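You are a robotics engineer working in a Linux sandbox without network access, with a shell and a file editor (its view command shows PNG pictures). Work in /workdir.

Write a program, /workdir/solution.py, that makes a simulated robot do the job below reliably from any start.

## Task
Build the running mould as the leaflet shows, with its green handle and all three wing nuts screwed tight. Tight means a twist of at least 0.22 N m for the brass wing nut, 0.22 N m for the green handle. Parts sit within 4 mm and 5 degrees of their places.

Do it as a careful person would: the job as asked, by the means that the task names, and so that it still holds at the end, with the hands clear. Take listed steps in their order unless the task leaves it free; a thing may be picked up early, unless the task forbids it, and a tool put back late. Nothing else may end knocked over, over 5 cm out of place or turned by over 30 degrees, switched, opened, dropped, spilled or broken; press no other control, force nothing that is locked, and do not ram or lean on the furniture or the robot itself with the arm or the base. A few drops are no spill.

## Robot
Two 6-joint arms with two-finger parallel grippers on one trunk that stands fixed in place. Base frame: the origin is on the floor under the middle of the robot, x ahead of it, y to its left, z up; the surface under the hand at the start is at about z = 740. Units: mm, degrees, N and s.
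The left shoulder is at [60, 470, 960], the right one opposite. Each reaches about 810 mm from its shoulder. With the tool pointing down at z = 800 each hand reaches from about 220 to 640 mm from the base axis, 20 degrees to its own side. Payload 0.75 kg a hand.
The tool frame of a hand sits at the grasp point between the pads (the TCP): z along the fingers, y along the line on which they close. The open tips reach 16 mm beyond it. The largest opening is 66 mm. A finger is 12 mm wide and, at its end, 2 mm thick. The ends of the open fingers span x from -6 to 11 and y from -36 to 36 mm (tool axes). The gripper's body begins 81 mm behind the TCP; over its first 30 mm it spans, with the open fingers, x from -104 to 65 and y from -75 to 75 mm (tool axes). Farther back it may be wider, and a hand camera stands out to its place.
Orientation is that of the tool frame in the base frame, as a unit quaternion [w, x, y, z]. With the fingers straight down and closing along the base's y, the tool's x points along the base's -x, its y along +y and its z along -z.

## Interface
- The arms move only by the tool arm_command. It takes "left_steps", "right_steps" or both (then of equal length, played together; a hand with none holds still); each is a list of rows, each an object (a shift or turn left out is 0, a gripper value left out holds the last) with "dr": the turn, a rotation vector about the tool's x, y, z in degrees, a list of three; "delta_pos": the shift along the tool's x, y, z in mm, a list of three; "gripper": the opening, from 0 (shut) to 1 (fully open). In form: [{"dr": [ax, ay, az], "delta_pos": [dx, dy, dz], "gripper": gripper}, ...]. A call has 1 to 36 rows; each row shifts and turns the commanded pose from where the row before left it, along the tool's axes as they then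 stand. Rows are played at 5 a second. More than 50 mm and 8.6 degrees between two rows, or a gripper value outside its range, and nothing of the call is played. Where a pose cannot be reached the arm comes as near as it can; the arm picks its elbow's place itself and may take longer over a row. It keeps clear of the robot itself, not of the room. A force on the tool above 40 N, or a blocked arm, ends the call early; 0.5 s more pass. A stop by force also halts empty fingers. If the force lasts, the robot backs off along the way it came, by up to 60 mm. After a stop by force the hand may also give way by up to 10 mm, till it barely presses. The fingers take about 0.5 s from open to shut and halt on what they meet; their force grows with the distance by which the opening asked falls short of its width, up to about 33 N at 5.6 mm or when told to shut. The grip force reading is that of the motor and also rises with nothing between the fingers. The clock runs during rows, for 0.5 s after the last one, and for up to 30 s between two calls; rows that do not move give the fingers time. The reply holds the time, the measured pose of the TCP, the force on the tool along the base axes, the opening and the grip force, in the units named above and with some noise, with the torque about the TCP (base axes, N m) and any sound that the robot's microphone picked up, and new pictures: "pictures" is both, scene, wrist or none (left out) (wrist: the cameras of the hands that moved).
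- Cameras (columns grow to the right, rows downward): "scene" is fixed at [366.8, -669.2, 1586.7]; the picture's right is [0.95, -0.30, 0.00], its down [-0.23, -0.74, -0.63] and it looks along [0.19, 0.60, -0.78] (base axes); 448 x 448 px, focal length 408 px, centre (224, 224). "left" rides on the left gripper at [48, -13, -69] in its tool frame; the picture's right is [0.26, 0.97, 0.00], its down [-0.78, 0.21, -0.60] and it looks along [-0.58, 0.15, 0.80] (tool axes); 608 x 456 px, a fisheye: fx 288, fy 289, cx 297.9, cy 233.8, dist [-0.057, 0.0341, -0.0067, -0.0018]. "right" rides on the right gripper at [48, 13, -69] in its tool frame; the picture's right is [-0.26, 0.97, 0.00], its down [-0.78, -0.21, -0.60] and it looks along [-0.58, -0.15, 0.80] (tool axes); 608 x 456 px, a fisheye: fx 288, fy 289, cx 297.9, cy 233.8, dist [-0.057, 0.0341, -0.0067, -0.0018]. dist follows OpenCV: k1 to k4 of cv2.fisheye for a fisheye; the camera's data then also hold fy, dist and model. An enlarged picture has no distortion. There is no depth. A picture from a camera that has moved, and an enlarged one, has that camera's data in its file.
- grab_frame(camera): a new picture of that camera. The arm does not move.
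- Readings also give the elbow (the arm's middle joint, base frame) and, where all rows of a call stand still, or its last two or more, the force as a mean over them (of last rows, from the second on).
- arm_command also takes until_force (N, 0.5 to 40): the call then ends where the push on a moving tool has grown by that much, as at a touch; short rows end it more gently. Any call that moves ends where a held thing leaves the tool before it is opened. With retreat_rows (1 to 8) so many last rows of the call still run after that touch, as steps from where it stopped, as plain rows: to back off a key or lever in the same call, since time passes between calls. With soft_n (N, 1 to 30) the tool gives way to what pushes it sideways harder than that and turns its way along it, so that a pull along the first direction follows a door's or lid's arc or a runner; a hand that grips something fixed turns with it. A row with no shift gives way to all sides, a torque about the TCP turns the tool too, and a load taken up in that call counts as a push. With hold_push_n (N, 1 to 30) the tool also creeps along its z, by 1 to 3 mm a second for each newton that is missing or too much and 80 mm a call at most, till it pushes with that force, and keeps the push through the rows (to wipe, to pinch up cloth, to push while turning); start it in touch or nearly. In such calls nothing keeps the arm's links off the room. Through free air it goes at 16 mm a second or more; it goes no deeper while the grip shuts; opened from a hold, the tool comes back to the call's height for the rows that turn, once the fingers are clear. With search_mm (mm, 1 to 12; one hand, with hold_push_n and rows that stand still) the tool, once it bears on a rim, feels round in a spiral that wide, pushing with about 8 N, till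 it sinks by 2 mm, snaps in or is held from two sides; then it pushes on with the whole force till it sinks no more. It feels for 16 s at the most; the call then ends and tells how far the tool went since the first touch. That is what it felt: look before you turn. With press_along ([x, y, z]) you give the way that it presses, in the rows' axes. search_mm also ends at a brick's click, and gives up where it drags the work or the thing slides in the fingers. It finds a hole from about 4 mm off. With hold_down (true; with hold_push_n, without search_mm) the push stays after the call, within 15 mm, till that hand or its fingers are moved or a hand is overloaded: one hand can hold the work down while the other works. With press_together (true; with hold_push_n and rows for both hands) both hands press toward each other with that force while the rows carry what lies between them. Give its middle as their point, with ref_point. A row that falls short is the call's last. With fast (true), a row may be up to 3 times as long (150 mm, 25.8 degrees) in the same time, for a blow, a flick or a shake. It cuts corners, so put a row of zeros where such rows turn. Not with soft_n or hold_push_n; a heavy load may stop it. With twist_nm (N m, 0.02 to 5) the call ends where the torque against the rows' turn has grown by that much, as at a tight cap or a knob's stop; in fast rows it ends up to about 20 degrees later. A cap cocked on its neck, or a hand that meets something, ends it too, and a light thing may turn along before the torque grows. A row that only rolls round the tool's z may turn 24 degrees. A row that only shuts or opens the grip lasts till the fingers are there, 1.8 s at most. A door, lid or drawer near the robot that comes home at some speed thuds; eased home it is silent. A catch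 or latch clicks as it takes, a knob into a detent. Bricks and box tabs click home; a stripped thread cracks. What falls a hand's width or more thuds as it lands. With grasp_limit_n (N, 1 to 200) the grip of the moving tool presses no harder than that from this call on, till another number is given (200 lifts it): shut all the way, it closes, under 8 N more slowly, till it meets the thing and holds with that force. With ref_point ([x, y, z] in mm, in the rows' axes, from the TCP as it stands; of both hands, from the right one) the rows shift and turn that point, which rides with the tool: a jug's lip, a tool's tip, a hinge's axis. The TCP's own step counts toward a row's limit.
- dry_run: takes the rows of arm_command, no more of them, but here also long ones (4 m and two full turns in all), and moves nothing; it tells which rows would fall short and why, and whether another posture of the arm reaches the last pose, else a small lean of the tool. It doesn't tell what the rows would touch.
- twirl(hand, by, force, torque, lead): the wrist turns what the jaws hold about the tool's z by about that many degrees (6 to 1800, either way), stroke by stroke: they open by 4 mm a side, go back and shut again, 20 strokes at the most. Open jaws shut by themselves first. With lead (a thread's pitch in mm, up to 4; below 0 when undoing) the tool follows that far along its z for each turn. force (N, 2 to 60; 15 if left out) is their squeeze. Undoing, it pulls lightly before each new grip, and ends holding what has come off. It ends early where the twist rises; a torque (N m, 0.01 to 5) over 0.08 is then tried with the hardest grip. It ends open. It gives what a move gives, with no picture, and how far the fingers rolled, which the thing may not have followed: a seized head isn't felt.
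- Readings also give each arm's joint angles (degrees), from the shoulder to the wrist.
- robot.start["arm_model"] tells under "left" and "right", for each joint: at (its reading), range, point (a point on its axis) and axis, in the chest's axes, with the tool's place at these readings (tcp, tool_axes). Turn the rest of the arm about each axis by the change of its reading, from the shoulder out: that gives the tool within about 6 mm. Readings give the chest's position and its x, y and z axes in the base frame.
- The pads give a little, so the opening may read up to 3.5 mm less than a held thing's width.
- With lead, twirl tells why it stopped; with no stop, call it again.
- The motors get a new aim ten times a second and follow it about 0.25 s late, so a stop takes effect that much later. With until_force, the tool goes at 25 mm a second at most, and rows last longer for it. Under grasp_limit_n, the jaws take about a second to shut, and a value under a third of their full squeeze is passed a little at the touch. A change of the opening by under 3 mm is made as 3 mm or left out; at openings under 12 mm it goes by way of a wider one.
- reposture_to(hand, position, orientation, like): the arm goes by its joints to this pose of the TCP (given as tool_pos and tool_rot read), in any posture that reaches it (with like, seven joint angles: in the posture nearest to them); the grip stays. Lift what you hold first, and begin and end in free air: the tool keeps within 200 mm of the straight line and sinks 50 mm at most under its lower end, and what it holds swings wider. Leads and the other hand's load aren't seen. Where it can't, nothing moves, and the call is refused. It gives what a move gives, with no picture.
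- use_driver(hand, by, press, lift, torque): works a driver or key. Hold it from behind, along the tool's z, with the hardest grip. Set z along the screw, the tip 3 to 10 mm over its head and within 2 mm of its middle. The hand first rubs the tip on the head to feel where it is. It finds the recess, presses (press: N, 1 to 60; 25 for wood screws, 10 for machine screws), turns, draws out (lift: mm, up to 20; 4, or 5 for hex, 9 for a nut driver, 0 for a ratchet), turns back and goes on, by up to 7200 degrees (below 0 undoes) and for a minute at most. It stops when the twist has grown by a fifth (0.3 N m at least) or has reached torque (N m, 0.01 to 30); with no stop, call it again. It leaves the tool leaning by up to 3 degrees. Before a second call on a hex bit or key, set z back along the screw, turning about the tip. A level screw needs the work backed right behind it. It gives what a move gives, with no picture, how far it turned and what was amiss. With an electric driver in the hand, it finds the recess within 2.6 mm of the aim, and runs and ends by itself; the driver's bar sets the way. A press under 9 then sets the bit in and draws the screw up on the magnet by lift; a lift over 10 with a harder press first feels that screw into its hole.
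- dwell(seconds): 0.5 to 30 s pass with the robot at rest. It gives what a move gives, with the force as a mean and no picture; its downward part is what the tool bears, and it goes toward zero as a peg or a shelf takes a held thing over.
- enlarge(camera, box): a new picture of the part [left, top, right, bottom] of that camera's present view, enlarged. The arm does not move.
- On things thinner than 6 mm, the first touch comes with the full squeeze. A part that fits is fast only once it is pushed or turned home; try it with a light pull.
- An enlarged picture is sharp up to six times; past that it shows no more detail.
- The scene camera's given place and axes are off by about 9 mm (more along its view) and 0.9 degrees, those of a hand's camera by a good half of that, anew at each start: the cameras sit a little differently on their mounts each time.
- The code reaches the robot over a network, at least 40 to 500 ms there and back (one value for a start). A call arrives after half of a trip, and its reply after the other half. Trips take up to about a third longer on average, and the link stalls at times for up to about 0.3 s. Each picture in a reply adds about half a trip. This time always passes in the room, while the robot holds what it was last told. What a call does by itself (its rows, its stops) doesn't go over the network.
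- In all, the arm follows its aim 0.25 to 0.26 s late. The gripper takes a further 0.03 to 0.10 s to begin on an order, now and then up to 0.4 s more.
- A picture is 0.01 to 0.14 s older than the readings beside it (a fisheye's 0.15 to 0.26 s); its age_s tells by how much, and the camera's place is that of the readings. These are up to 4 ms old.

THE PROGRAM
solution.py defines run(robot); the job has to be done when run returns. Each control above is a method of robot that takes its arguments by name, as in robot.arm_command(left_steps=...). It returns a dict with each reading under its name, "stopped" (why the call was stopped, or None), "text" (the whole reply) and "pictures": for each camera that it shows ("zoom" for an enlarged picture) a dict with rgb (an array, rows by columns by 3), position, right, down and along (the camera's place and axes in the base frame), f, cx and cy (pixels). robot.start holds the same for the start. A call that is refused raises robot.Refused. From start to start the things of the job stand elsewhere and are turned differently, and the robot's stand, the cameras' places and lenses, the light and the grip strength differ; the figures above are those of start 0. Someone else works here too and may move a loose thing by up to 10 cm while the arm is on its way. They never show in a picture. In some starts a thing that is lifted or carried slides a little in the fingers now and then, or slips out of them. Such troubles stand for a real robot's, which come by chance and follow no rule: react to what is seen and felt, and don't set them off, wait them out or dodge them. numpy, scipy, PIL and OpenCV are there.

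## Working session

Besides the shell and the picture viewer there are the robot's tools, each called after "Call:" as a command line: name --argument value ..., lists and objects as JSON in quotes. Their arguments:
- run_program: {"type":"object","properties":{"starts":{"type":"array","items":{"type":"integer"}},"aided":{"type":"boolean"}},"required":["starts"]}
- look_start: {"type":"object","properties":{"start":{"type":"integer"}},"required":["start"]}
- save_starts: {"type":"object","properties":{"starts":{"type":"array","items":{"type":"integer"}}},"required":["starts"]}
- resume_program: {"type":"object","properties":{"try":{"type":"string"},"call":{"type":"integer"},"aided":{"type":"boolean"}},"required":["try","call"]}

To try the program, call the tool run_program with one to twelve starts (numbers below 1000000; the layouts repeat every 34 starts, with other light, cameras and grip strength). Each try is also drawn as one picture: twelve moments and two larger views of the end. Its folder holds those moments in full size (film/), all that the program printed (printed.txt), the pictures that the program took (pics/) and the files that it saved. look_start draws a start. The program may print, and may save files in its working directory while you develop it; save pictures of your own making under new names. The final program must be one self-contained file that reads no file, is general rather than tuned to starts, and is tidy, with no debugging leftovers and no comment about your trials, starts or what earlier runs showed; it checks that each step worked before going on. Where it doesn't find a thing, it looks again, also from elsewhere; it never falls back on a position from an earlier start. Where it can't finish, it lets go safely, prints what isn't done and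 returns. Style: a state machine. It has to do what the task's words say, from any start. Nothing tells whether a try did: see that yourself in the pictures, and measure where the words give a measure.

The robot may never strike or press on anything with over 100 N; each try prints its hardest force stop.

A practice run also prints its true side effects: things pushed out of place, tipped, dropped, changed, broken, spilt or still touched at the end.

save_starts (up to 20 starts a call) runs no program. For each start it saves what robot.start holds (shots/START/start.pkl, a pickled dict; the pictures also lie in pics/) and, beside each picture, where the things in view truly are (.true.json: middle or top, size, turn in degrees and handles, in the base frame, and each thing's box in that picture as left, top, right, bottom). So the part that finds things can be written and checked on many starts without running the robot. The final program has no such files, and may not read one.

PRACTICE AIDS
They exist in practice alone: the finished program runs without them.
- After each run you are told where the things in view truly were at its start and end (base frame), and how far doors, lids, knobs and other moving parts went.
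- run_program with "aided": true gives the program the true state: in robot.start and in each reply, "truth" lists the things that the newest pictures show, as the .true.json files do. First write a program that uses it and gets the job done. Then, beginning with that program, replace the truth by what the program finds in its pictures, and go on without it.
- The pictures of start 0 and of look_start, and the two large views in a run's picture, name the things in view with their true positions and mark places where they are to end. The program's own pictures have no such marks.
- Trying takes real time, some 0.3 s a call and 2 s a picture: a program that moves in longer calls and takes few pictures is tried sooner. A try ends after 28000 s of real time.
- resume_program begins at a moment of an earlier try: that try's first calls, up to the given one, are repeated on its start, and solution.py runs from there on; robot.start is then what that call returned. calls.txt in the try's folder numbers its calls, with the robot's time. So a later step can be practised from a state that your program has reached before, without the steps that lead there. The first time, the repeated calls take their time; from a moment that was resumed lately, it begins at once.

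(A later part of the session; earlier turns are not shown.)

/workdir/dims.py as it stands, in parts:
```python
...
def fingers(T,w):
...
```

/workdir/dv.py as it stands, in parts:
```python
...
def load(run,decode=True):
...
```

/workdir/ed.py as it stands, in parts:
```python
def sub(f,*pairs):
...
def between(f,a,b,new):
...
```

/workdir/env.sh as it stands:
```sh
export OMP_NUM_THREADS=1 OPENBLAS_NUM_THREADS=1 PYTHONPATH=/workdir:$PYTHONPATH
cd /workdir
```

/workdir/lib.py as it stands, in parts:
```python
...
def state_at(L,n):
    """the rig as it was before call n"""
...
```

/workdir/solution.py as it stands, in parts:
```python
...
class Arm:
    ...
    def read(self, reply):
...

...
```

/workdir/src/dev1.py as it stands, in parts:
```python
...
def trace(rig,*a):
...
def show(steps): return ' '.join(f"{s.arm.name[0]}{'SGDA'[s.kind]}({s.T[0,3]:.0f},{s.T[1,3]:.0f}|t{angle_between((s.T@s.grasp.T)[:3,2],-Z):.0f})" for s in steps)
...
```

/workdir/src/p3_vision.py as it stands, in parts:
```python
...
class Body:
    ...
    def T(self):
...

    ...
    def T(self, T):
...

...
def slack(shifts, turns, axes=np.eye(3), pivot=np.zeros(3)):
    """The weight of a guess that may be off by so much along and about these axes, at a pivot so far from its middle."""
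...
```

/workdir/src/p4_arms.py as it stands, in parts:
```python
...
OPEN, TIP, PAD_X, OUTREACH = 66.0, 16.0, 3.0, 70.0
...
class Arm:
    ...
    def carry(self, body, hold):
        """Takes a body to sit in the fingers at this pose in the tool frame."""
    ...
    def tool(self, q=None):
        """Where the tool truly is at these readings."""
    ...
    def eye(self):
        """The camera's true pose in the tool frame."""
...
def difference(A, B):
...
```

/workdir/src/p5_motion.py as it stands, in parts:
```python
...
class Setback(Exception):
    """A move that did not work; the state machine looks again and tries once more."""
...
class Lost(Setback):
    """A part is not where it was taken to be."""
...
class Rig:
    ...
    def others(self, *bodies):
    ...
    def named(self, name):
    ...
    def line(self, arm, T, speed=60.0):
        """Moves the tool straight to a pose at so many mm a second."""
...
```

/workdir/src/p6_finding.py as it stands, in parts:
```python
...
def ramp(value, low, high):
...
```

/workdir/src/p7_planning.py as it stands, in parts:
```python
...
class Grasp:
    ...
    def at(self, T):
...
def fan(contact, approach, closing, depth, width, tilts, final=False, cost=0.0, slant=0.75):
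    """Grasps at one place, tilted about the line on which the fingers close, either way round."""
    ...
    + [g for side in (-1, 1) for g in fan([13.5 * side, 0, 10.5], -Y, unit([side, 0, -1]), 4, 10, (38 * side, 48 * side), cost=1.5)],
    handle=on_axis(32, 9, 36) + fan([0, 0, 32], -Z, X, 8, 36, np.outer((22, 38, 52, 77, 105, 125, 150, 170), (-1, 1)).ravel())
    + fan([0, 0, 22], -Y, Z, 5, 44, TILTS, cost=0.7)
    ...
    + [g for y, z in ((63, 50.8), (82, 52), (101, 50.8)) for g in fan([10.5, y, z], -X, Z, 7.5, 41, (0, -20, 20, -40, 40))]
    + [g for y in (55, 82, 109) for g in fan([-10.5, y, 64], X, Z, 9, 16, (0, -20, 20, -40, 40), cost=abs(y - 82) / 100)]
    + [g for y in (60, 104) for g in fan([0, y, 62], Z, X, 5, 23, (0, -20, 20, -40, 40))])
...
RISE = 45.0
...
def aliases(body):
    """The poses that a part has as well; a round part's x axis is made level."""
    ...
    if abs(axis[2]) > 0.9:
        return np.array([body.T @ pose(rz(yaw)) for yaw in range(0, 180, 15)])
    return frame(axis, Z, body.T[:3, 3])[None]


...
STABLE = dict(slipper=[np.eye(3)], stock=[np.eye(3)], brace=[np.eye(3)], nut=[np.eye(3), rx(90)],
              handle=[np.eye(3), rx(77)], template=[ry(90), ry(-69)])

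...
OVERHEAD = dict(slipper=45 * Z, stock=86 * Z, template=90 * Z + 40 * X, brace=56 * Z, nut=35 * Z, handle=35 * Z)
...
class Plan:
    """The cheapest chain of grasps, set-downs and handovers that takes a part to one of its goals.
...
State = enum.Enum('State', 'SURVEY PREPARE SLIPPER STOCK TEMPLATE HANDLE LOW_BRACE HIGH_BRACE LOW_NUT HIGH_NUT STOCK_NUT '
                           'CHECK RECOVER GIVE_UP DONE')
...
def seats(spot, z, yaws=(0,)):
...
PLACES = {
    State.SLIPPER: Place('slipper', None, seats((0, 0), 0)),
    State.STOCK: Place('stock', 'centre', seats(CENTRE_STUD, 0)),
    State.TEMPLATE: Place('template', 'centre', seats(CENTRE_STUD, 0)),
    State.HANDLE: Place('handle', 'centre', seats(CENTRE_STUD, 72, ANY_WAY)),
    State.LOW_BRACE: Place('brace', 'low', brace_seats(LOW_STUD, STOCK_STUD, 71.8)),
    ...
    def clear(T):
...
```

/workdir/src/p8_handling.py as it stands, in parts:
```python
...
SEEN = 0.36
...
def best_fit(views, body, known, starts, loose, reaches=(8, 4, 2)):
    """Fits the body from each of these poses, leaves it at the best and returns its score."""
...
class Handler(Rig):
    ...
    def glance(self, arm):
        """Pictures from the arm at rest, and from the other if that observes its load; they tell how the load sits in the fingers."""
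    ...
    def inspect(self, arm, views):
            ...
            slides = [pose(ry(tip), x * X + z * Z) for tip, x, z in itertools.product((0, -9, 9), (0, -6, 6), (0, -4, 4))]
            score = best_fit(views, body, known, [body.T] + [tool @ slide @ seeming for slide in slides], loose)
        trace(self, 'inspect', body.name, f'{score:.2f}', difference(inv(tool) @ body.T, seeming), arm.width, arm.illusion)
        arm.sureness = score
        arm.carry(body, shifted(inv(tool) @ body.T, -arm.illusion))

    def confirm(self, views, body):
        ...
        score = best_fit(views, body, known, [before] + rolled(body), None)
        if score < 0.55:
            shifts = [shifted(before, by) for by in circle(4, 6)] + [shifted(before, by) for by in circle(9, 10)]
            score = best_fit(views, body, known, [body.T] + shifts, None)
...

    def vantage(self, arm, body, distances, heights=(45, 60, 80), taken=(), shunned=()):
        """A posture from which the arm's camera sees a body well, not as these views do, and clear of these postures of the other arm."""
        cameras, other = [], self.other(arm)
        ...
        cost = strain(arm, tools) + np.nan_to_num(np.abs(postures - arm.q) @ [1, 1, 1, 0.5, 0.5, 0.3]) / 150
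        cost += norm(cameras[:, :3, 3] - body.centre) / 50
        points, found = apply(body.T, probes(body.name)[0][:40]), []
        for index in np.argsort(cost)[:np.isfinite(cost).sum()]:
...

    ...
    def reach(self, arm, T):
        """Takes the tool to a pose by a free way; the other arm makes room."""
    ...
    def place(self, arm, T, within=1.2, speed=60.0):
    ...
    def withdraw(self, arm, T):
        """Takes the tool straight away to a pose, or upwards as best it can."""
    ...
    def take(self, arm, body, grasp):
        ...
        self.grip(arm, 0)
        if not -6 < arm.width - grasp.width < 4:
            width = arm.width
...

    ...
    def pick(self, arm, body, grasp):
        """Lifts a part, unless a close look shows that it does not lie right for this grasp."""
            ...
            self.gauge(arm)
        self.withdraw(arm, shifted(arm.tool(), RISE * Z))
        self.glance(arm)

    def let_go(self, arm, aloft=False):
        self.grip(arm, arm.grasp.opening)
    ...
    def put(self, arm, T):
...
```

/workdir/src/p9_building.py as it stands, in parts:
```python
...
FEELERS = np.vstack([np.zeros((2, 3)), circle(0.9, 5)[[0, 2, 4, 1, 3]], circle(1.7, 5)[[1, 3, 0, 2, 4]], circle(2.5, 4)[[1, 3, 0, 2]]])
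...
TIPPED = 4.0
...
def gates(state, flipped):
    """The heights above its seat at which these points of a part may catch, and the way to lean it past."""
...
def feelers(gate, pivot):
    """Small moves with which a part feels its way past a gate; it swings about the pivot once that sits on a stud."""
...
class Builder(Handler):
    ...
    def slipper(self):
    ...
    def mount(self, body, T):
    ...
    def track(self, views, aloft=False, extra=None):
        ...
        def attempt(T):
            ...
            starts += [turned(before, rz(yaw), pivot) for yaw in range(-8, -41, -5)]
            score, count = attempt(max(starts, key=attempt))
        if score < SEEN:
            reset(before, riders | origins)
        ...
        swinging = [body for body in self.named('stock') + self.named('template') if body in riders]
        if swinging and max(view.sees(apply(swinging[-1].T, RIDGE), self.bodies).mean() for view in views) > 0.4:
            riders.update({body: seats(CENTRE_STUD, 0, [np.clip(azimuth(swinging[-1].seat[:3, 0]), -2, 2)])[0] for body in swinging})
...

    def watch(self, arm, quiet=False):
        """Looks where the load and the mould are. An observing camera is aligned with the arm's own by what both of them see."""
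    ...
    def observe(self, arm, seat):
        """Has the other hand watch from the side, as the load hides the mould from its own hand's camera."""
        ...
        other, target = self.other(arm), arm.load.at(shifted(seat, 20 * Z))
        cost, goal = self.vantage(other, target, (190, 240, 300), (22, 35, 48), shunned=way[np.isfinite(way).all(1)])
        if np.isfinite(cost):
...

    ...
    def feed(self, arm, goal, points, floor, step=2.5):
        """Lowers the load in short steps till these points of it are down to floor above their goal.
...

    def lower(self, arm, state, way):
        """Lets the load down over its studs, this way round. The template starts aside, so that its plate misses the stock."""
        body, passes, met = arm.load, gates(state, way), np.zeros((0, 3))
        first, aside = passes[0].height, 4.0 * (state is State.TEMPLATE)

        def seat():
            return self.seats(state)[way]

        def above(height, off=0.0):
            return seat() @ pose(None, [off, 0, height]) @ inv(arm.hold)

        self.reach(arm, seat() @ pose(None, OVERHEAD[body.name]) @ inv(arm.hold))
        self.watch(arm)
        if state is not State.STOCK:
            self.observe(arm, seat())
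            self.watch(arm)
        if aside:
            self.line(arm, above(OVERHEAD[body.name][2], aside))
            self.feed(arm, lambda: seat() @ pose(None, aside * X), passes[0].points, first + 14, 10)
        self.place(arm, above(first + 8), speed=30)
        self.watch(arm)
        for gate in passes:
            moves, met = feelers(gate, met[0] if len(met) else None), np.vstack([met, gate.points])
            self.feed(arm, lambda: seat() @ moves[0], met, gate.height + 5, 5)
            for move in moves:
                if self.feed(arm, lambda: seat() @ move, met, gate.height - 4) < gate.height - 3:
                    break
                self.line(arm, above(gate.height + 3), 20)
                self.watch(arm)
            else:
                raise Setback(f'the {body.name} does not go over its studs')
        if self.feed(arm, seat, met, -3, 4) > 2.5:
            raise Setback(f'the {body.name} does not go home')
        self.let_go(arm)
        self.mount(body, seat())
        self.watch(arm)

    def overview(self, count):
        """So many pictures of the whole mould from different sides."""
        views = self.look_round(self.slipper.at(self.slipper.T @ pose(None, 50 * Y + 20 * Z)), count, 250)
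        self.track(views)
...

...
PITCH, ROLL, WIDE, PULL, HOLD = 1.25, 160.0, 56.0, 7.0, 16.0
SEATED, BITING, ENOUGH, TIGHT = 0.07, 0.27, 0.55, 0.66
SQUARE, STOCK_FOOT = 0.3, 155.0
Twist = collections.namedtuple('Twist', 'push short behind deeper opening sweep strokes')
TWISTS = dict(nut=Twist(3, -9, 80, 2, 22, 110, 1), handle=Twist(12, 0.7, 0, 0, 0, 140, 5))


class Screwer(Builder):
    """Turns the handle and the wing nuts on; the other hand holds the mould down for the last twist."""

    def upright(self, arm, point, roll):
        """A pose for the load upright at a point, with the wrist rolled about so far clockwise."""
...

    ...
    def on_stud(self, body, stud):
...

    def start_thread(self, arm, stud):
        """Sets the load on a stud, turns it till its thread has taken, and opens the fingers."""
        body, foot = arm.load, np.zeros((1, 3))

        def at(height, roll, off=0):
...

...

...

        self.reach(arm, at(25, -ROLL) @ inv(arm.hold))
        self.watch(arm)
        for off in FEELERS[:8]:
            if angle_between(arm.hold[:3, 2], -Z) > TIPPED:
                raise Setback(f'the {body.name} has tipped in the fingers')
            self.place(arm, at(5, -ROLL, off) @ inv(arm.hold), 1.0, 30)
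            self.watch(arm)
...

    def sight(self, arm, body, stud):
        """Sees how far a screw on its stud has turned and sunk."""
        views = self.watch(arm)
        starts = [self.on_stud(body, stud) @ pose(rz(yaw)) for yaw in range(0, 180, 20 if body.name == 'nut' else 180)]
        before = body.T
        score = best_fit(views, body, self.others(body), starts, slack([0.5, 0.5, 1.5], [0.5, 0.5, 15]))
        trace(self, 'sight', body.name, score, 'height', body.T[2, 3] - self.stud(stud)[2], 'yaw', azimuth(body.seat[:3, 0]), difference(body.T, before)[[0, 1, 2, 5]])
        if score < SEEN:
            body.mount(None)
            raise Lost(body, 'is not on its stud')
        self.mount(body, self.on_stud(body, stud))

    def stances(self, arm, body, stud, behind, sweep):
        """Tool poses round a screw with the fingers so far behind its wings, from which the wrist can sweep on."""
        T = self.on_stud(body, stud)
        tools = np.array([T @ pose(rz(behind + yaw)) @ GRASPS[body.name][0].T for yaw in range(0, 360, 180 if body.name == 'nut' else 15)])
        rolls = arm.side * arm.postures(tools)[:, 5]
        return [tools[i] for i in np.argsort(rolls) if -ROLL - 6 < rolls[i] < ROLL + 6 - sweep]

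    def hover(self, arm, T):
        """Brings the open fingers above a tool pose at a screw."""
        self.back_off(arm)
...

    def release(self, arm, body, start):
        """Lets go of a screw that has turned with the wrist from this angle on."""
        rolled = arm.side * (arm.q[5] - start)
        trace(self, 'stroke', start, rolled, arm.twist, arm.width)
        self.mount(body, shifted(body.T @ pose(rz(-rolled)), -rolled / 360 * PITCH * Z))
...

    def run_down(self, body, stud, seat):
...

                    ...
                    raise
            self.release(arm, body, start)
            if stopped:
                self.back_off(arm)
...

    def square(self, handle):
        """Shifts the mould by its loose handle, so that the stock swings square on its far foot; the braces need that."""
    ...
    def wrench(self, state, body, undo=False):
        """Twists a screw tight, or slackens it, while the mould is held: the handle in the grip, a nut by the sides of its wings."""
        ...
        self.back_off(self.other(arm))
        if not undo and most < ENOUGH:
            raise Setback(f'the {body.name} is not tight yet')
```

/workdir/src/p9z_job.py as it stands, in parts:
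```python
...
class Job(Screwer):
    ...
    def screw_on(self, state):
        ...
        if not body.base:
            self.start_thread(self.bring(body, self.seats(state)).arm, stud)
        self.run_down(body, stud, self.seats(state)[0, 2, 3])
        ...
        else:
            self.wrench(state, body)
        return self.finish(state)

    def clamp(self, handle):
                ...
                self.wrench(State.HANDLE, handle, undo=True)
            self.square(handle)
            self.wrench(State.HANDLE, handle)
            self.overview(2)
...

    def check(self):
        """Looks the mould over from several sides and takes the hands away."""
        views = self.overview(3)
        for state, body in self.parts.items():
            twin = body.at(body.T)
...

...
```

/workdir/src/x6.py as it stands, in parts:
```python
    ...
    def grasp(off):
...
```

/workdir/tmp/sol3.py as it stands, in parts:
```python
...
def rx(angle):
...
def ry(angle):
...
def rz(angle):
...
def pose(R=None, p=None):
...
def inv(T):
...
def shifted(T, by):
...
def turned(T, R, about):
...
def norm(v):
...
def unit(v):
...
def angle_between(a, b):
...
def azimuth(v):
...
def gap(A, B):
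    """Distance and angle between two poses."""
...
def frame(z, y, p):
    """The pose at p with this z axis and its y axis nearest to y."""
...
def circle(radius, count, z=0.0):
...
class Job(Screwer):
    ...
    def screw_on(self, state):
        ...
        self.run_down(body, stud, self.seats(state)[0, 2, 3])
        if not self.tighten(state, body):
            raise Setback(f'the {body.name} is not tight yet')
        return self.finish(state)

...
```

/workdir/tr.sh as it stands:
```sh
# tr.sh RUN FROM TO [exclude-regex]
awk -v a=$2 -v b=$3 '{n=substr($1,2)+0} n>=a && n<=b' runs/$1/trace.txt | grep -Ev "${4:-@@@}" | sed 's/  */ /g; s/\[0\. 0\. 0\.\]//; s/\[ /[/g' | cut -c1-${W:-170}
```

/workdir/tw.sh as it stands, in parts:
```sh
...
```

```bash
. /workdir/env.sh; cd /workdir; cat ed.py; python - <<'E'
from ed import *
sub('p7',"fan([-10.5, y, 64], X, Z, 9, 16,","fan([-10.5, y, 64], X, Z, 6, 16,",
 "(22, 38, 52, 77, 105, 125, 150, 170)","(22, 38, 52, 77, 105, 122, 135, 160)",
 "for yaw in range(0, 180, 15)])\n    return frame(axis","for yaw in range(0, 360, 15)])\n    return frame(axis",
 "handle=[np.eye(3), rx(77)], template","handle=[np.eye(3), rx(77), rx(180)], template")
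sub('p8',"if not -6 < arm.width - grasp.width < 4:","if not -4.5 < arm.width - grasp.width < 4:",
"""            score = best_fit(views, body, known, [body.T] + [tool @ slide @ seeming for slide in slides], loose)
        trace(self, 'inspect'""","""            score = best_fit(views, body, known, [body.T] + [tool @ slide @ seeming for slide in slides], loose)
        if score < SEEN:
            swings = [turned(seeming, ry(swing), PAD_X * X + 12 * Z) for swing in range(-150, 151, 12)]
            score = best_fit(views, body, known, [body.T] + [tool @ swing for swing in swings], loose)
        trace(self, 'inspect'""",
"""        arm.sureness = score
        arm.carry(body, shifted(inv(tool) @ body.T, -arm.illusion))
""","""        arm.sureness = score
        arm.carry(body, shifted(inv(tool) @ body.T, -arm.illusion) if score > 0.7 * SEEN else arm.hold)
""",
"""        self.withdraw(arm, shifted(arm.tool(), RISE * Z))
        self.glance(arm)

    def let_go""","""        start, T = arm.tool(), body.T
        self.withdraw(arm, shifted(start, RISE * Z))
        self.glance(arm)
        if arm.sureness < SEEN or gap(arm.hold, inv(grasp.T))[1] > 25:
            self.line(arm, shifted(start, 3 * Z), 30)
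            self.let_go(arm)
            body.T, self.failures[body, grasp] = T, self.failures[body, grasp] + 1
            raise Lost(body, 'did not hang in the fingers as meant')

    def let_go""",
"""taken=(), shunned=()):
        \"\"\"A posture from which the arm's camera sees a body well, not as these views do, and clear of these postures of the other arm.\"\"\"""",
"""taken=(), shunned=(), blind=np.zeros(3)):
        \"\"\"A posture from which the arm's camera sees a body well.

        It looks neither as the taken views do nor along the blind direction, and keeps clear of these postures of the other arm.
        \"\"\"""",
"""        cost += norm(cameras[:, :3, 3] - body.centre) / 50
""","""        sights = cameras[:, :3, 3] - body.centre
        cost += norm(sights) / 50 + 3 * ramp(np.abs(unit(sights) @ blind), 0.55, 0.9)
""")
sub('p9_',"shunned=way[np.isfinite(way).all(1)])","shunned=way[np.isfinite(way).all(1)], blind=seat[:3, 0])",
"""        if score < 0.55:
            pivot = views[0]""","""        if score < 0.6:
            pivot = views[0]""",
"""            score, count = attempt(max(starts, key=attempt))
""","""            score, count = attempt(max(starts, key=lambda T: attempt(T)[0] + 0.03 * (T is starts[0])))
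""",
"""        if swinging and max(view""","""        braced = all(brace in riders for brace in self.named('brace'))
        if swinging and not braced and max(view""")
between('p9_',"    def lower(self","    def overview",'''    def lower(self, arm, state, way):
        """Lets the load down over its studs, this way round.

        The template starts aside and leans a little till it is nearly home, so that its plate misses the stock.
        """
        body, passes, met = arm.load, gates(state, way), np.zeros((0, 3))
        first, plate = passes[0].height, state is State.TEMPLATE

        def home():
            return self.seats(state)[way]

        def seat(aside=0.0):
            return home() @ turned(pose(None, aside * X), ry(-2.0 * plate), 70 * Z)

        def above(height, aside=0.0):
            return shifted(seat(aside), height * Z) @ inv(arm.hold)

        self.reach(arm, home() @ pose(None, OVERHEAD[body.name]) @ inv(arm.hold))
        self.watch(arm)
        if state is not State.STOCK:
            self.observe(arm, home())
            self.watch(arm)
        if plate:
            self.line(arm, above(OVERHEAD[body.name][2], 4))
            self.feed(arm, lambda: seat(4), passes[0].points, first + 14, 10)
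        self.place(arm, above(first + 8), speed=30)
        self.watch(arm)
        for gate in passes:
            moves, met = feelers(gate, met[0] if len(met) else None), np.vstack([met, gate.points])
            self.feed(arm, lambda: seat() @ moves[0], met, gate.height + 5, 5)
            for move in moves:
                if self.feed(arm, lambda: seat() @ move, met, gate.height - 4) < gate.height - 3:
                    break
                self.line(arm, above(gate.height + 3), 20)
                self.watch(arm)
            else:
                raise Setback(f'the {body.name} does not go over its studs')
        if self.feed(arm, home, met, -3, 4) > 2.5:
            raise Setback(f'the {body.name} does not go home')
        self.let_go(arm)
        self.mount(body, home())
        self.watch(arm)

''')
sub('p9_',"""'push short behind deeper opening sweep strokes')
TWISTS = dict(nut=Twist(3, -9, 80, 2, 22, 110, 1), handle=Twist(12, 0.7, 0, 0, 0, 140, 5))""",
"""'push short behind idle deeper opening sweep strokes')
TWISTS = dict(nut=Twist(3, -9, 80, 39, 2, 22, 110, 1), handle=Twist(12, 0.7, 0, 0, 0, 0, 140, 5))""",
"""    def start_thread(self, arm, stud):
        \"\"\"Sets the load on a stud, turns it till its thread has taken, and opens the fingers.\"\"\"
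        body, foot = arm.load, np.zeros((1, 3))
""","""    def present(self, arm, state):
        \"\"\"Holds the load above its stud. If it has tipped in the fingers, it is stood on the mould beside the stud and gripped anew.\"\"\"
        body, stud = arm.load, PLACES[state].stud
        for _ in range(5):
            self.reach(arm, self.upright(arm, self.stud(stud) + 25 * Z, -ROLL) @ inv(arm.hold))
            self.watch(arm)
            if not askew(arm.hold):
                return
            along = unit((self.stud('high' if stud == 'stock' else 'stock') - self.stud(stud)) * [1, 1, 0])
            self.put(arm, self.upright(arm, self.seats(state)[0, :3, 3] + BESIDE * along, -ROLL))
            self.pick(arm, body, arm.grasp)
            if not arm.load:
                break
        raise Lost(body, 'does not stay upright in the fingers')

    def start_thread(self, arm, state):
        \"\"\"Sets the load on its stud, turns it till its thread has taken, and opens the fingers.\"\"\"
        body, stud, foot = arm.load, PLACES[state].stud, np.zeros((1, 3))
""",
"""        self.reach(arm, at(25, -ROLL) @ inv(arm.hold))
        self.watch(arm)
        for off in FEELERS[:8]:
            if angle_between(arm.hold[:3, 2], -Z) > TIPPED:
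                raise Setback(f'the {body.name} has tipped in the fingers')
""","""        for attempt, off in enumerate(FEELERS[:8]):
            if not attempt or askew(arm.hold):
                self.present(arm, state)
""",
"""SQUARE, STOCK_FOOT = 0.3, 155.0
""","""SQUARE, STOCK_FOOT, BESIDE = 0.3, 155.0, 50.0
""",
"""class Screwer(Builder):""","""def askew(hold):
    \"\"\"Whether a screw has tipped in the fingers; across them it would go on tipping.\"\"\"
    return np.degrees(norm(hold[:2, 2] * [1, 1.5])) > TIPPED


class Screwer(Builder):""",
"""    def release(self, arm, body, start):
        \"\"\"Lets go of a screw that has turned with the wrist from this angle on.\"\"\"
        rolled = arm.side * (arm.q[5] - start)
""","""    def release(self, arm, body, start, idle=0.0):
        \"\"\"Lets go of a screw that has turned with the wrist from this angle on, but for an idle way.\"\"\"
        rolled = arm.side * (arm.q[5] - start) - idle
""",
"""            self.release(arm, body, start)
            if most > ENOUGH""","""            self.release(arm, body, start, twist.idle)
            if most > ENOUGH""",
"""        if not undo and most < ENOUGH:
            raise Setback(f'the {body.name} is not tight yet')""","""        return most > ENOUGH

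    def tighten(self, state, body):
        if not any(self.wrench(state, body) for _ in range(6)):
            raise Setback(f'the {body.name} does not get tight')""",
"""        \"\"\"Twists a screw tight, or slackens it, while the mould is held: the handle in the grip, a nut by the sides of its wings.\"\"\"""",
"""        \"\"\"Twists a screw on, or slackens it, while the mould is held; tells whether it is tight.

        The handle is turned in the grip, a nut by the sides of its wings.
        \"\"\"""")
between('p9_',"    def sight(self","    def stances",'''    def sight(self, arm, body, stud):
        """Sees how far a screw on its stud has turned and sunk. Where the mould seems to stand off it, the screw is believed."""
        views, known = self.watch(arm), self.others(body)
        starts = [self.on_stud(body, stud) @ pose(rz(yaw)) for yaw in range(0, 180, 20 if body.name == 'nut' else 180)]
        before = body.T
        score = best_fit(views, body, known, starts, slack([0.5, 0.5, 1.5], [0.5, 0.5, 15]))
        if score < 0.55:
            twin = body.at(body.T)
            wider = best_fit(views, twin, known, [shifted(T, by) for T in starts for by in circle(2.5, 5)], slack([2, 2, 1.5], [0.5, 0.5, 15]))
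            off = (twin.T[:3, 3] - self.stud(stud)) * [1, 1, 0]
            trace(self, 'wider', score, wider, off)
            if wider > max(score + 0.1, SEEN) and norm(off) < 5:
                self.slipper.T = shifted(self.slipper.T, off)
                score, body.T = wider, twin.T
        trace(self, 'sight', body.name, score, 'height', body.T[2, 3] - self.stud(stud)[2], 'yaw', azimuth(body.seat[:3, 0]), difference(body.T, before)[[0, 1, 2, 5]])
        if score < SEEN:
            body.mount(None)
            raise Lost(body, 'is not on its stud')
        self.mount(body, self.on_stud(body, stud))

''')
sub('p9z',"self.seats(state)).arm, stud)","self.seats(state)).arm, state)",
"""        else:
            self.wrench(state, body)""","""        else:
            self.tighten(state, body)""",
"""            self.square(handle)
            self.wrench(State.HANDLE, handle)""","""            self.square(handle)
            self.tighten(State.HANDLE, handle)""",
"""        views = self.overview(3)
        for state, body""","""        for state in (State.LOW_NUT, State.HIGH_NUT, State.HANDLE):
            trace(self, 'again', state.name)
            self.tighten(state, self.parts[state])
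        views = self.overview(3)
        for state, body""")
E
sed -n 1,58p src/p3_*.py
```

```text
def sub(f,*pairs):
    f='/workdir/src/'+f if '/' not in f else f
    import glob; f=glob.glob(f+'*')[0] if not f.endswith('.py') else f
    s=open(f).read()
    for a,b in zip(pairs[::2],pairs[1::2]):
        assert s.count(a)==1,(f,a,s.count(a)); s=s.replace(a,b)
    open(f,'w').write(s)
def between(f,a,b,new):
    import glob; f=glob.glob('/workdir/src/'+f+'*')[0]
    s=open(f).read(); i=s.index(a); j=s.index(b,i) if b else len(s); open(f,'w').write(s[:i]+new+s[j:])
# ---------------------------------------------------------------- pictures and fitting

class Body:
    """A shape at a pose; once it is mounted, it moves with its base."""

    def __init__(self, name, shape, T):
        self.name, self.shape, self.base, self.seat = name, shape, None, T

    @property
    def T(self):
        return self.seat if self.base is None else self.base.T @ self.seat

    @T.setter
    def T(self, T):
        self.seat = T if self.base is None else inv(self.base.T) @ T

    def mount(self, base):
        T, self.base = self.T, base
        self.T = T

    @property
    def centre(self):
        return apply(self.T, self.shape.centre)

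    def at(self, T):
        return Body(self.name, self.shape, T)


class View(Body):
    """A picture, the pose of its camera, and the parts of the robot that may be in its way."""

    def __init__(self, picture, T, blinds=()):
        super().__init__('camera', CAMERA, T)
        self.rgb, self.blinds = picture['rgb'], list(blinds)
        self.focal = np.array([picture['f'], picture.get('fy', picture['f'])])
        self.middle = np.array([picture['cx'], picture['cy']]) - 0.5
        self.lens = picture.get('dist')
        self.size = np.array(self.rgb.shape[1::-1])
        self.cache = {}

    @property
    def centre(self):
        return self.T[:3, 3]

    def _stretch(self, angle):
        k, a = self.lens, np.minimum(angle * angle, 1.8)
        return 1 + a * (k[0] + a * (k[1] + a * (k[2] + a * k[3])))

    def project(self, points):
        local = (points - self.T[:3, 3]) @ self.T[:3, :3]
        if self.lens is None:
            return local[..., :2] / np.maximum(local[..., 2:], 1e-3) * self.focal + self.middle
        off = np.maximum(norm(local[..., :2]), 1e-9)
        angle = np.arctan2(off, local[..., 2])
        return local[..., :2] * (angle * self._stretch(angle) / off)[..., None] * self.focal + self.middle

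    def rays(self, pixels):
        flat = (pixels - self.middle) / self.focal
```

```bash
. /workdir/env.sh; cd /workdir; timeout 400 python - <<'E'
from lib import *
L=dv.load('045_start25',False)
for n in (432,552,680):
  rig=state_at(L,n); rig.failures.clear()
  h=rig.named('handle')[0]; t=time.time()
  p=Plan(rig,h,rig.seats(State.HANDLE)); print(p.total,show(p.steps),time.time()-t)
E
cat tall.sh; cat fresh.sh; cat src/go.py
```

```text
9.485690695219507 rS(478,-132|t44) rD(540,-499|t58) rD(540,-499|t55) rD(380,-280|t22) rD(380,-280|t0) rG(353,-2|t0) 1.1476190090179443
9.608412307303848 rS(546,-177|t45) rD(540,-499|t58) rD(540,-499|t55) rD(580,-440|t22) rD(580,-440|t0) rG(353,-2|t0) 0.9761428833007812
9.806189952710685 rS(593,-53|t45) rD(540,-499|t58) rD(540,-499|t55) rD(580,-440|t22) rD(580,-440|t0) rG(353,-2|t0) 0.7465481758117676
. /workdir/env.sh
(timeout 1500 python tsim.py "n%2==0 and ${1:-True}" > tmp/s1 2>&1 & timeout 1500 python tsim.py "n%2==1 and ${1:-True}" > tmp/s2 2>&1; wait); cat tmp/s1 tmp/s2 | sort -n
cd /workdir; cat src/p[1-9]*.py src/dev1.py src/go.py > solution.py
PATIENCE=3
def run(robot):
    if 'CALL' in globals():
        rig=restore(robot,Job)
        for k,v in dict(site=None,trouble=None,parts={},finished={State.SURVEY},setbacks=collections.Counter()).items(): rig.__dict__.setdefault(k,v)
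    else:
        robot=Log(robot); rig=Job(robot); robot.rig=rig
    rig.run(); finish(rig)
```

```bash
. /workdir/env.sh; cd /workdir; bash fresh.sh; python -c "import ast;ast.parse(open('solution.py').read())"
```

```text
(no output)
```

Call:
run_program --starts '[14,25,9,7,21,28]' --aided true

```text
start 14: the program ran to its end; ended at 2091 s after 1395 calls; force stops 0; side effects: none; picture: runs/046_start14/film.png
truly, at the start (base frame, mm): mould slipper middle [440.0, 43.0, 791.0], turned -173.0 degrees; mould stock middle [432.0, 160.0, 791.0], turned -98.0 degrees; zinc template middle [350.0, 431.0, 744.0], turned -93.0 degrees; red brace middle [470.0, -325.0, 746.0], turned -180.0 degrees; red brace middle [250.0, -136.0, 746.0], turned -92.0 degrees; green handle middle [348.0, -52.0, 757.0], turned -17.0 degrees; brass wing nut middle [447.0, -235.0, 748.0], turned -89.0 degrees; brass wing nut middle [486.0, -503.0, 748.0], turned 156.0 degrees; brass wing nut middle [559.0, -194.0, 748.0], turned 72.0 degrees; template rest middle [388.0, 350.0, 781.0], turned -90.0 degrees; leaflet middle [748.0, -58.0, 873.0], turned -93.0 degrees
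truly, at the end (base frame, mm): mould slipper middle [318.0, -9.0, 791.0], turned 140.0 degrees; mould stock middle [277.0, -58.0, 791.0], turned 140.0 degrees; zinc template middle [269.0, -67.0, 777.0], turned 140.0 degrees; red brace middle [316.0, -97.0, 818.0], turned -168.0 degrees; red brace middle [232.0, -26.0, 830.0], turned -92.0 degrees; green handle middle [313.0, -15.0, 834.0], turned 177.0 degrees; brass wing nut middle [447.0, -235.0, 748.0], turned -89.0 degrees; brass wing nut middle [486.0, -503.0, 748.0], turned 156.0 degrees; brass wing nut middle [425.0, -108.0, 759.0], turned -39.0 degrees; template rest middle [388.0, 350.0, 781.0], turned -90.0 degrees
PREPARE: the brace has slipped out of the fingers
STOCK: the stock has slipped out of the fingers
STOCK: the stock does not go home
LOW_NUT: the nut has slipped out of the fingers
RECOVER: the nut is nowhere to be seen
RECOVER: the nut is nowhere to be seen
Not done: low nut, high nut, stock nut

start 25: the program ran to its end; ended at 1307 s after 778 calls; force stops 0; side effects: none; picture: runs/046_start25/film.png
truly, at the start (base frame, mm): mould slipper middle [470.0, -7.0, 791.0], turned -28.0 degrees; mould stock middle [519.0, 141.0, 791.0], turned -104.0 degrees; zinc template middle [398.0, 373.0, 783.0], turned -33.0 degrees; red brace middle [447.0, -196.0, 746.0], turned -37.0 degrees; red brace middle [335.0, -437.0, 746.0], turned -53.0 degrees; green handle middle [595.0, -163.0, 757.0], turned 156.0 degrees; brass wing nut middle [669.0, -350.0, 748.0], turned -159.0 degrees; brass wing nut middle [461.0, -402.0, 748.0], turned -44.0 degrees; brass wing nut middle [275.0, -207.0, 748.0], turned -34.0 degrees; template rest middle [363.0, 315.0, 781.0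], turned -100.0 degrees; leaflet middle [768.0, -80.0, 873.0], turned -96.0 degrees
truly, at the end (base frame, mm): mould slipper middle [331.0, -39.0, 791.0], turned -39.0 degrees; mould stock middle [371.0, 11.0, 791.0], turned -38.0 degrees; zinc template middle [379.0, 20.0, 777.0], turned -39.0 degrees; red brace middle [447.0, -196.0, 746.0], turned -37.0 degrees; red brace middle [335.0, -437.0, 746.0], turned -53.0 degrees; green handle middle [336.0, -32.0, 834.0], turned -104.0 degrees; brass wing nut middle [669.0, -350.0, 748.0], turned -159.0 degrees; brass wing nut middle [461.0, -402.0, 748.0], turned -44.0 degrees; brass wing nut middle [275.0, -207.0, 748.0], turned -34.0 degrees; template rest middle [363.0, 315.0, 781.0], turned -100.0 degrees
TEMPLATE: no free way for the left arm
HANDLE: the handle is not on its stud
RECOVER: the slipper is not where it was
HANDLE: the handle is not where it was
Not done: handle, low brace, high brace, low nut, high nut, stock nut

start 9: the program ran to its end; ended at 4060 s after 2295 calls; force stops 0; side effects: none; picture: runs/046_start9/film.png
truly, at the start (base frame, mm): mould slipper middle [479.0, 119.0, 791.0], turned 81.0 degrees; mould stock middle [466.0, 302.0, 791.0], turned -87.0 degrees; zinc template middle [621.0, 569.0, 752.0], turned 110.0 degrees; red brace middle [670.0, -104.0, 746.0], turned 74.0 degrees; red brace middle [719.0, -243.0, 746.0], turned 0.0 degrees; green handle middle [610.0, -414.0, 757.0], turned -3.0 degrees; brass wing nut middle [388.0, -186.0, 748.0], turned 1.0 degrees; brass wing nut middle [465.0, -114.0, 748.0], turned 63.0 degrees; brass wing nut middle [601.0, -307.0, 748.0], turned -25.0 degrees
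truly, at the end (base frame, mm): mould slipper middle [373.0, 123.0, 791.0], turned -99.0 degrees; mould stock middle [436.0, 113.0, 791.0], turned -99.0 degrees; zinc template middle [448.0, 111.0, 777.0], turned -99.0 degrees; red brace middle [451.0, 167.0, 818.0], turned 133.0 degrees; red brace middle [433.0, 59.0, 830.0], turned 29.0 degrees; green handle middle [381.0, 122.0, 834.0], turned 19.0 degrees; brass wing nut middle [356.0, 14.0, 846.0], turned -129.0 degrees; brass wing nut middle [391.0, 232.0, 834.0], turned -44.0 degrees; brass wing nut middle [511.0, 102.0, 845.0], turned -38.0 degrees
LOW_NUT: the nut does not stay upright in the fingers
HIGH_NUT: the right arm cannot reach [428.  19. 906.]
HIGH_NUT: the right arm cannot reach [428.  19. 904.]
STOCK_NUT: the fingertips have missed what they were to press on
CHECK: no hand can hold the mould
CHECK: no hand can hold the mould
CHECK: the slipper is not where it was
Not done:

start 7: the program ran to its end; ended at 2637 s after 1682 calls; force stops 0; side effects: none; picture: runs/046_start7/film.png
truly, at the start (base frame, mm): mould slipper middle [348.0, -49.0, 791.0], turned 105.0 degrees; mould stock middle [438.0, 118.0, 791.0], turned -88.0 degrees; zinc template middle [435.0, 271.0, 744.0], turned 87.0 degrees; red brace middle [704.0, -329.0, 746.0], turned -84.0 degrees; red brace middle [348.0, -336.0, 746.0], turned 106.0 degrees; green handle middle [613.0, -456.0, 757.0], turned -7.0 degrees; brass wing nut middle [455.0, -374.0, 748.0], turned 24.0 degrees; brass wing nut middle [439.0, -215.0, 748.0], turned 81.0 degrees; brass wing nut middle [465.0, -36.0, 748.0], turned 27.0 degrees; template rest middle [488.0, 350.0, 781.0], turned -90.0 degrees
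truly, at the end (base frame, mm): mould slipper middle [360.0, -50.0, 791.0], turned -111.0 degrees; mould stock middle [420.0, -73.0, 791.0], turned -110.0 degrees; zinc template middle [431.0, -77.0, 777.0], turned -111.0 degrees; red brace middle [445.0, -24.0, 818.0], turned -58.0 degrees; red brace middle [405.0, -125.0, 830.0], turned 18.0 degrees; green handle middle [368.0, -53.0, 834.0], turned -15.0 degrees; brass wing nut middle [321.0, -153.0, 846.0], turned -110.0 degrees; brass wing nut middle [500.0, -282.0, 747.0], turned 30.0 degrees; template rest middle [488.0, 350.0, 781.0], turned -90.0 degrees
STOCK_NUT: the nut does not get to its place
STOCK_NUT: the nut does not get to its place
STOCK_NUT: the nut does not get to its place
Not done: stock nut

start 21: the program ran to its end; ended at 1867 s after 1091 calls; force stops 0; side effects: none; picture: runs/046_start21/film.png
truly, at the start (base frame, mm): mould slipper middle [578.0, -63.0, 791.0], turned -102.0 degrees; mould stock middle [482.0, 128.0, 791.0], turned -87.0 degrees; zinc template middle [443.0, 428.0, 748.0], turned -119.0 degrees; red brace middle [341.0, -112.0, 746.0], turned -127.0 degrees; red brace middle [489.0, -300.0, 746.0], turned -31.0 degrees; green handle middle [336.0, -340.0, 757.0], turned -82.0 degrees; brass wing nut middle [257.0, -455.0, 748.0], turned 104.0 degrees; brass wing nut middle [553.0, -407.0, 748.0], turned -117.0 degrees; brass wing nut middle [539.0, -468.0, 748.0], turned -152.0 degrees; template rest middle [469.0, 312.0, 781.0], turned -65.0 degrees
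truly, at the end (base frame, mm): mould slipper middle [411.0, -120.0, 791.0], turned -119.0 degrees; mould stock middle [468.0, -151.0, 791.0], turned -119.0 degrees; zinc template middle [478.0, -157.0, 777.0], turned -119.0 degrees; red brace middle [422.0, -521.0, 746.0], turned -90.0 degrees; red brace middle [489.0, -300.0, 746.0], turned -31.0 degrees; green handle middle [418.0, -124.0, 834.0], turned -4.0 degrees; brass wing nut middle [257.0, -455.0, 748.0], turned 104.0 degrees; brass wing nut middle [553.0, -407.0, 748.0], turned -117.0 degrees; brass wing nut middle [539.0, -468.0, 748.0], turned -152.0 degrees
HANDLE: the slipper is not where it was
HANDLE: the slipper is not where it was
HANDLE: the slipper is not where it was
Not done: handle, low brace, high brace, low nut, high nut, stock nut

start 28: the program ran to its end; ended at 2817 s after 1466 calls; force stops 0; side effects: none; picture: runs/046_start28/film.png
truly, at the start (base frame, mm): mould slipper middle [386.0, 15.0, 791.0], turned 160.0 degrees; mould stock middle [543.0, 128.0, 791.0], turned -90.0 degrees; zinc template middle [395.0, 190.0, 744.0], turned 102.0 degrees; red brace middle [505.0, -190.0, 746.0], turned 111.0 degrees; red brace middle [507.0, -489.0, 746.0], turned -162.0 degrees; green handle middle [627.0, -236.0, 757.0], turned 97.0 degrees; brass wing nut middle [337.0, -296.0, 748.0], turned 116.0 degrees; brass wing nut middle [657.0, -337.0, 748.0], turned -140.0 degrees; brass wing nut middle [396.0, -299.0, 748.0], turned 55.0 degrees; template rest middle [401.0, 281.0, 781.0], turned -64.0 degrees; leaflet middle [781.0, -17.0, 873.0], turned -88.0 degrees
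truly, at the end (base frame, mm): mould slipper middle [317.0, -61.0, 791.0], turned -111.0 degrees; mould stock middle [379.0, -84.0, 791.0], turned -110.0 degrees; zinc template middle [389.0, -88.0, 777.0], turned -110.0 degrees; red brace middle [403.0, -34.0, 818.0], turned -59.0 degrees; red brace middle [364.0, -136.0, 830.0], turned -162.0 degrees; green handle middle [325.0, -64.0, 834.0], turned -159.0 degrees; brass wing nut middle [337.0, -296.0, 748.0], turned 116.0 degrees; brass wing nut middle [657.0, -337.0, 748.0], turned -140.0 degrees; brass wing nut middle [462.0, -245.0, 749.0], turned 179.0 degrees; template rest middle [401.0, 281.0, 781.0], turned -64.0 degrees
SLIPPER: the slipper has slipped out of the fingers
SLIPPER: the slipper did not hang in the fingers as meant
TEMPLATE: the template has slipped out of the fingers
TEMPLATE: the template is not where it was
LOW_NUT: the nut does not stay upright in the fingers
LOW_NUT: the right arm cannot reach [260.  81. 762.]
LOW_NUT: the right arm cannot reach [260.  81. 769.]
Not done: low nut, high nut, stock nut
```

```bash
. /workdir/env.sh; cd /workdir; for s in 14 25 9 7 21 28; do echo "--- $s"; grep -hE "Setback|Lost|Stopped|Stuck|wider" runs/046_start$s/trace.txt | sed 's/  */ /g' | cut -c1-200; done
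```

```text
--- 14
[128] Lost prepare:2573>make_room:2616>put_aside:2620>put:1947>reach:1852>go:1002>follow:926>play:907 : the brace has slipped out of the fingers
[265] Lost put_on:2633>bring:2030>pick:1932>withdraw:1861>line:948>follow:926>play:907 : the stock has slipped out of the fingers
[484] Setback put_on:2634>lower:2209 : the stock does not go home
[1231] Lost screw_on:2640>bring:2032>put:1947>reach:1852>go:1002>follow:926>play:907 : the nut has slipped out of the fingers
[1312] Lost recover:2713 : the nut is nowhere to be seen
[1392] Lost recover:2713 : the nut is nowhere to be seen
--- 25
[204] Setback put_on:2634>lower:2188>reach:1852>go:1002>route:996 : no free way for the left arm
[606] wider 0.10 0.09 [ 0.17 2.7 -0. ]
[606] Lost screw_on:2643>clamp:2654>tighten:2492><genexpr>:2492>wrench:2473>straddle:2370>sight:2341 : the handle is not on its stud
[692] Lost recover:2711>try_place:2693>track:2121 : the slipper is not where it was
[776] Lost screw_on:2640>bring:2030>pick:1920>confirm:1786 : the handle is not where it was
--- 9
[1047] Lost screw_on:2640>start_thread:2310>present:2282 : the nut does not stay upright in the fingers
[1338] Setback screw_on:2640>start_thread:2310>present:2278>put:1947>reach:1852>posture:938 : the right arm cannot reach [428. 19. 906.]
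[1440] Setback screw_on:2640>start_thread:2310>present:2278>put:1947>reach:1852>posture:938 : the right arm cannot reach [428. 19. 904.]
[1854] Setback screw_on:2645>tighten:2492><genexpr>:2492>wrench:2471>hold_down:2447>press:1893 : the fingertips have missed what they were to press on
[2035] Setback check:2663>tighten:2492><genexpr>:2492>wrench:2468 : no hand can hold the mould
[2161] Setback check:2663>tighten:2492><genexpr>:2492>wrench:2468 : no hand can hold the mould
[2288] Lost check:2663>tighten:2492><genexpr>:2492>wrench:2486>sight:2326>watch:2134>track:2121 : the slipper is not where it was
--- 7
[1299] Setback screw_on:2640>bring:2035 : the nut does not get to its place
[1494] Setback screw_on:2640>bring:2035 : the nut does not get to its place
[1680] Setback screw_on:2640>bring:2035 : the nut does not get to its place
--- 21
[726] Lost screw_on:2643>clamp:2654>tighten:2492><genexpr>:2492>wrench:2473>straddle:2370>sight:2326>watch:2134>track:2121 : the slipper is not where it was
[926] Lost screw_on:2643>clamp:2654>tighten:2492><genexpr>:2492>wrench:2473>straddle:2370>sight:2326>watch:2134>track:2121 : the slipper is not where it was
[1081] Lost screw_on:2643>clamp:2654>tighten:2492><genexpr>:2492>wrench:2473>straddle:2370>sight:2326>watch:2134>track:2121 : the slipper is not where it was
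--- 28
[109] Lost set_slipper:2624>bring:2030>pick:1932>withdraw:1861>line:948>follow:926>play:907 : the slipper has slipped out of the fingers
[207] Lost set_slipper:2624>bring:2030>pick:1938 : the slipper did not hang in the fingers as meant
[445] Lost put_on:2633>bring:2030>pick:1932>withdraw:1861>line:948>follow:926>play:907 : the template has slipped out of the fingers
[531] Lost put_on:2633>bring:2030>pick:1920>confirm:1786 : the template is not where it was
[1254] Lost screw_on:2640>start_thread:2310>present:2282 : the nut does not stay upright in the fingers
[1361] Setback screw_on:2640>bring:2032>put:1950>line:945>posture:938 : the right arm cannot reach [260. 81. 762.]
[1455] Setback screw_on:2640>bring:2032>put:1949>place:1855>line:945>posture:938 : the right arm cannot reach [260. 81. 769.]
```

```bash
. /workdir/env.sh; cd /workdir; W=170 bash tw.sh 046_start25 540 700 'inspect|feed|confirm|taker' | cut -c1-200; echo; W=170 bash tw.sh 046_start21 680 830 'inspect|feed|confirm|taker' | cut -c1-200; head -3 runs/046_start21/calls.txt; grep '==' runs/046_start9/trace.txt | tail -1
```

```text
[544] track 0.73 657 [-0.1 0.5 -0.09 -0.3 ] stock yaw 0.70
[544] sight handle 0.78 height -7.13 yaw -91.26 [-0.02 0.36 0.19 -1.02]
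9.31/0.31 13.01/0.41 16.68/0.44 21.19/0.37 25.37/0.25 34.89/0.47 39.11/0.42 [557] stroke -26.39 39.11 0.42 33.80
[561] track 0.75 612 [-0.5 -0.13 -0.08 0.1 ] stock yaw 0.70
[561] sight handle 0.84 height -7.17 yaw -131.64 [0.15 0.48 0.08 -1.27]
[572] pressing [0.73 1.57 0.35] 53.95
[574] track 0.79 651 [-0.07 0.1 -0.22 -0.05] stock yaw 0.76
[574] sight handle 0.86 height -7.55 yaw -132.74 [-0.05 0.09 -0.24 -1.1 ]
[577] track 0.73 646 [-0.08 0.26 0.01 -0.06] stock yaw 0.72
[577] sight handle 0.76 height -7.12 yaw -132.46 [0.01 0.23 0.2 0.28]
9.17/0.32 13.07/0.37 17.30/0.37 20.85/0.37 25.15/0.31 28.94/0.27 39.00/0.32 43.16/0.37 47.08/0.31 50.80/0.40 54.76/0.44 58.85/0.29 63.10/0.35 67.20/0.36 71.51/0.26 81.39/0.18 91.55/0.09 101.79/0.05 11
[606] track 0.39 661 [1.42 5.74 -0.16 1.46] stock yaw 0.64
[606] wider 0.10 0.09 [0.17 2.7 -0. ]
[606] sight handle 0.10 height -8.42 yaw 89.41 [-0.17 0.1 -0.64 2.72]
[606] Lost screw_on:2643>clamp:2654>tighten:2492><genexpr>:2492>wrench:2473>straddle:2370>sight:2341 : the handle is not on its stud
[606] == RECOVER cpu 153 wall 1461
[692] Lost recover:2711>try_place:2693>track:2121 : the slipper is not where it was
[692] == RECOVER cpu 157 wall 1601

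[688] pressing [0.47 0.29 0.5 ] 57.02
[690] track 0.76 461 [1.09 0.32 -0.08 0.13] stock yaw 0.44
[690] sight handle 0.82 height -7.11 yaw 167.17 [0.02 0.15 0.08 1.43]
[693] track 0.75 475 [-0.11 0.28 0.04 -0.05] stock yaw 0.44
[693] sight handle 0.79 height -6.81 yaw 167.75 [-0.14 -0.04 0.18 0.58]
8.90/0.44 13.30/0.31 16.91/0.37 21.01/0.36 25.03/0.39 29.07/0.42 32.99/0.32 36.98/0.36 40.89/0.43 44.58/0.47 48.85/0.38 53.19/0.34 56.92/0.35 61.29/0.44 64.60/0.45 69.17/0.31 73.11/0.36 77.29/0.17 87.
[726] Lost screw_on:2643>clamp:2654>tighten:2492><genexpr>:2492>wrench:2473>straddle:2370>sight:2326>watch:2134>track:2121 : the slipper is not where 
[726] == RECOVER cpu 228 wall 1880
[812] doubt slipper 0.04 0.55 [33.24 -8.4 0.04 -0.08 0.03 -0.02]
[812] == HANDLE cpu 236 wall 2018
[816] track 0.74 693 [0.61 0. -0.01 -0.05] stock yaw 0.33
[816] sight handle 0.77 height -7.16 yaw 34.17 [0.14 0.1 0.17 2.53]
[819] track 0.74 835 [-0.01 0.17 0.08 0.02] stock yaw 0.47
[819] sight handle 0.82 height -6.99 yaw 33.59 [-0.12 0.13 0.09 -0.58]
[824] track 0.74 825 [0.01 -0.33 0.12 0.02] stock yaw 0.48
[827] track 0.72 826 [-0.41 -0.56 0.33 0.08] stock yaw 0.43
[830] track 0.72 826 [-0.11 -0.17 0.13 -0.04] stock yaw 0.45
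1 0.9 s reposture_to
2 6.4 s arm_command
3 7.2 s reposture_to
[2288] == GIVE_UP cpu 260 wall 4809
```

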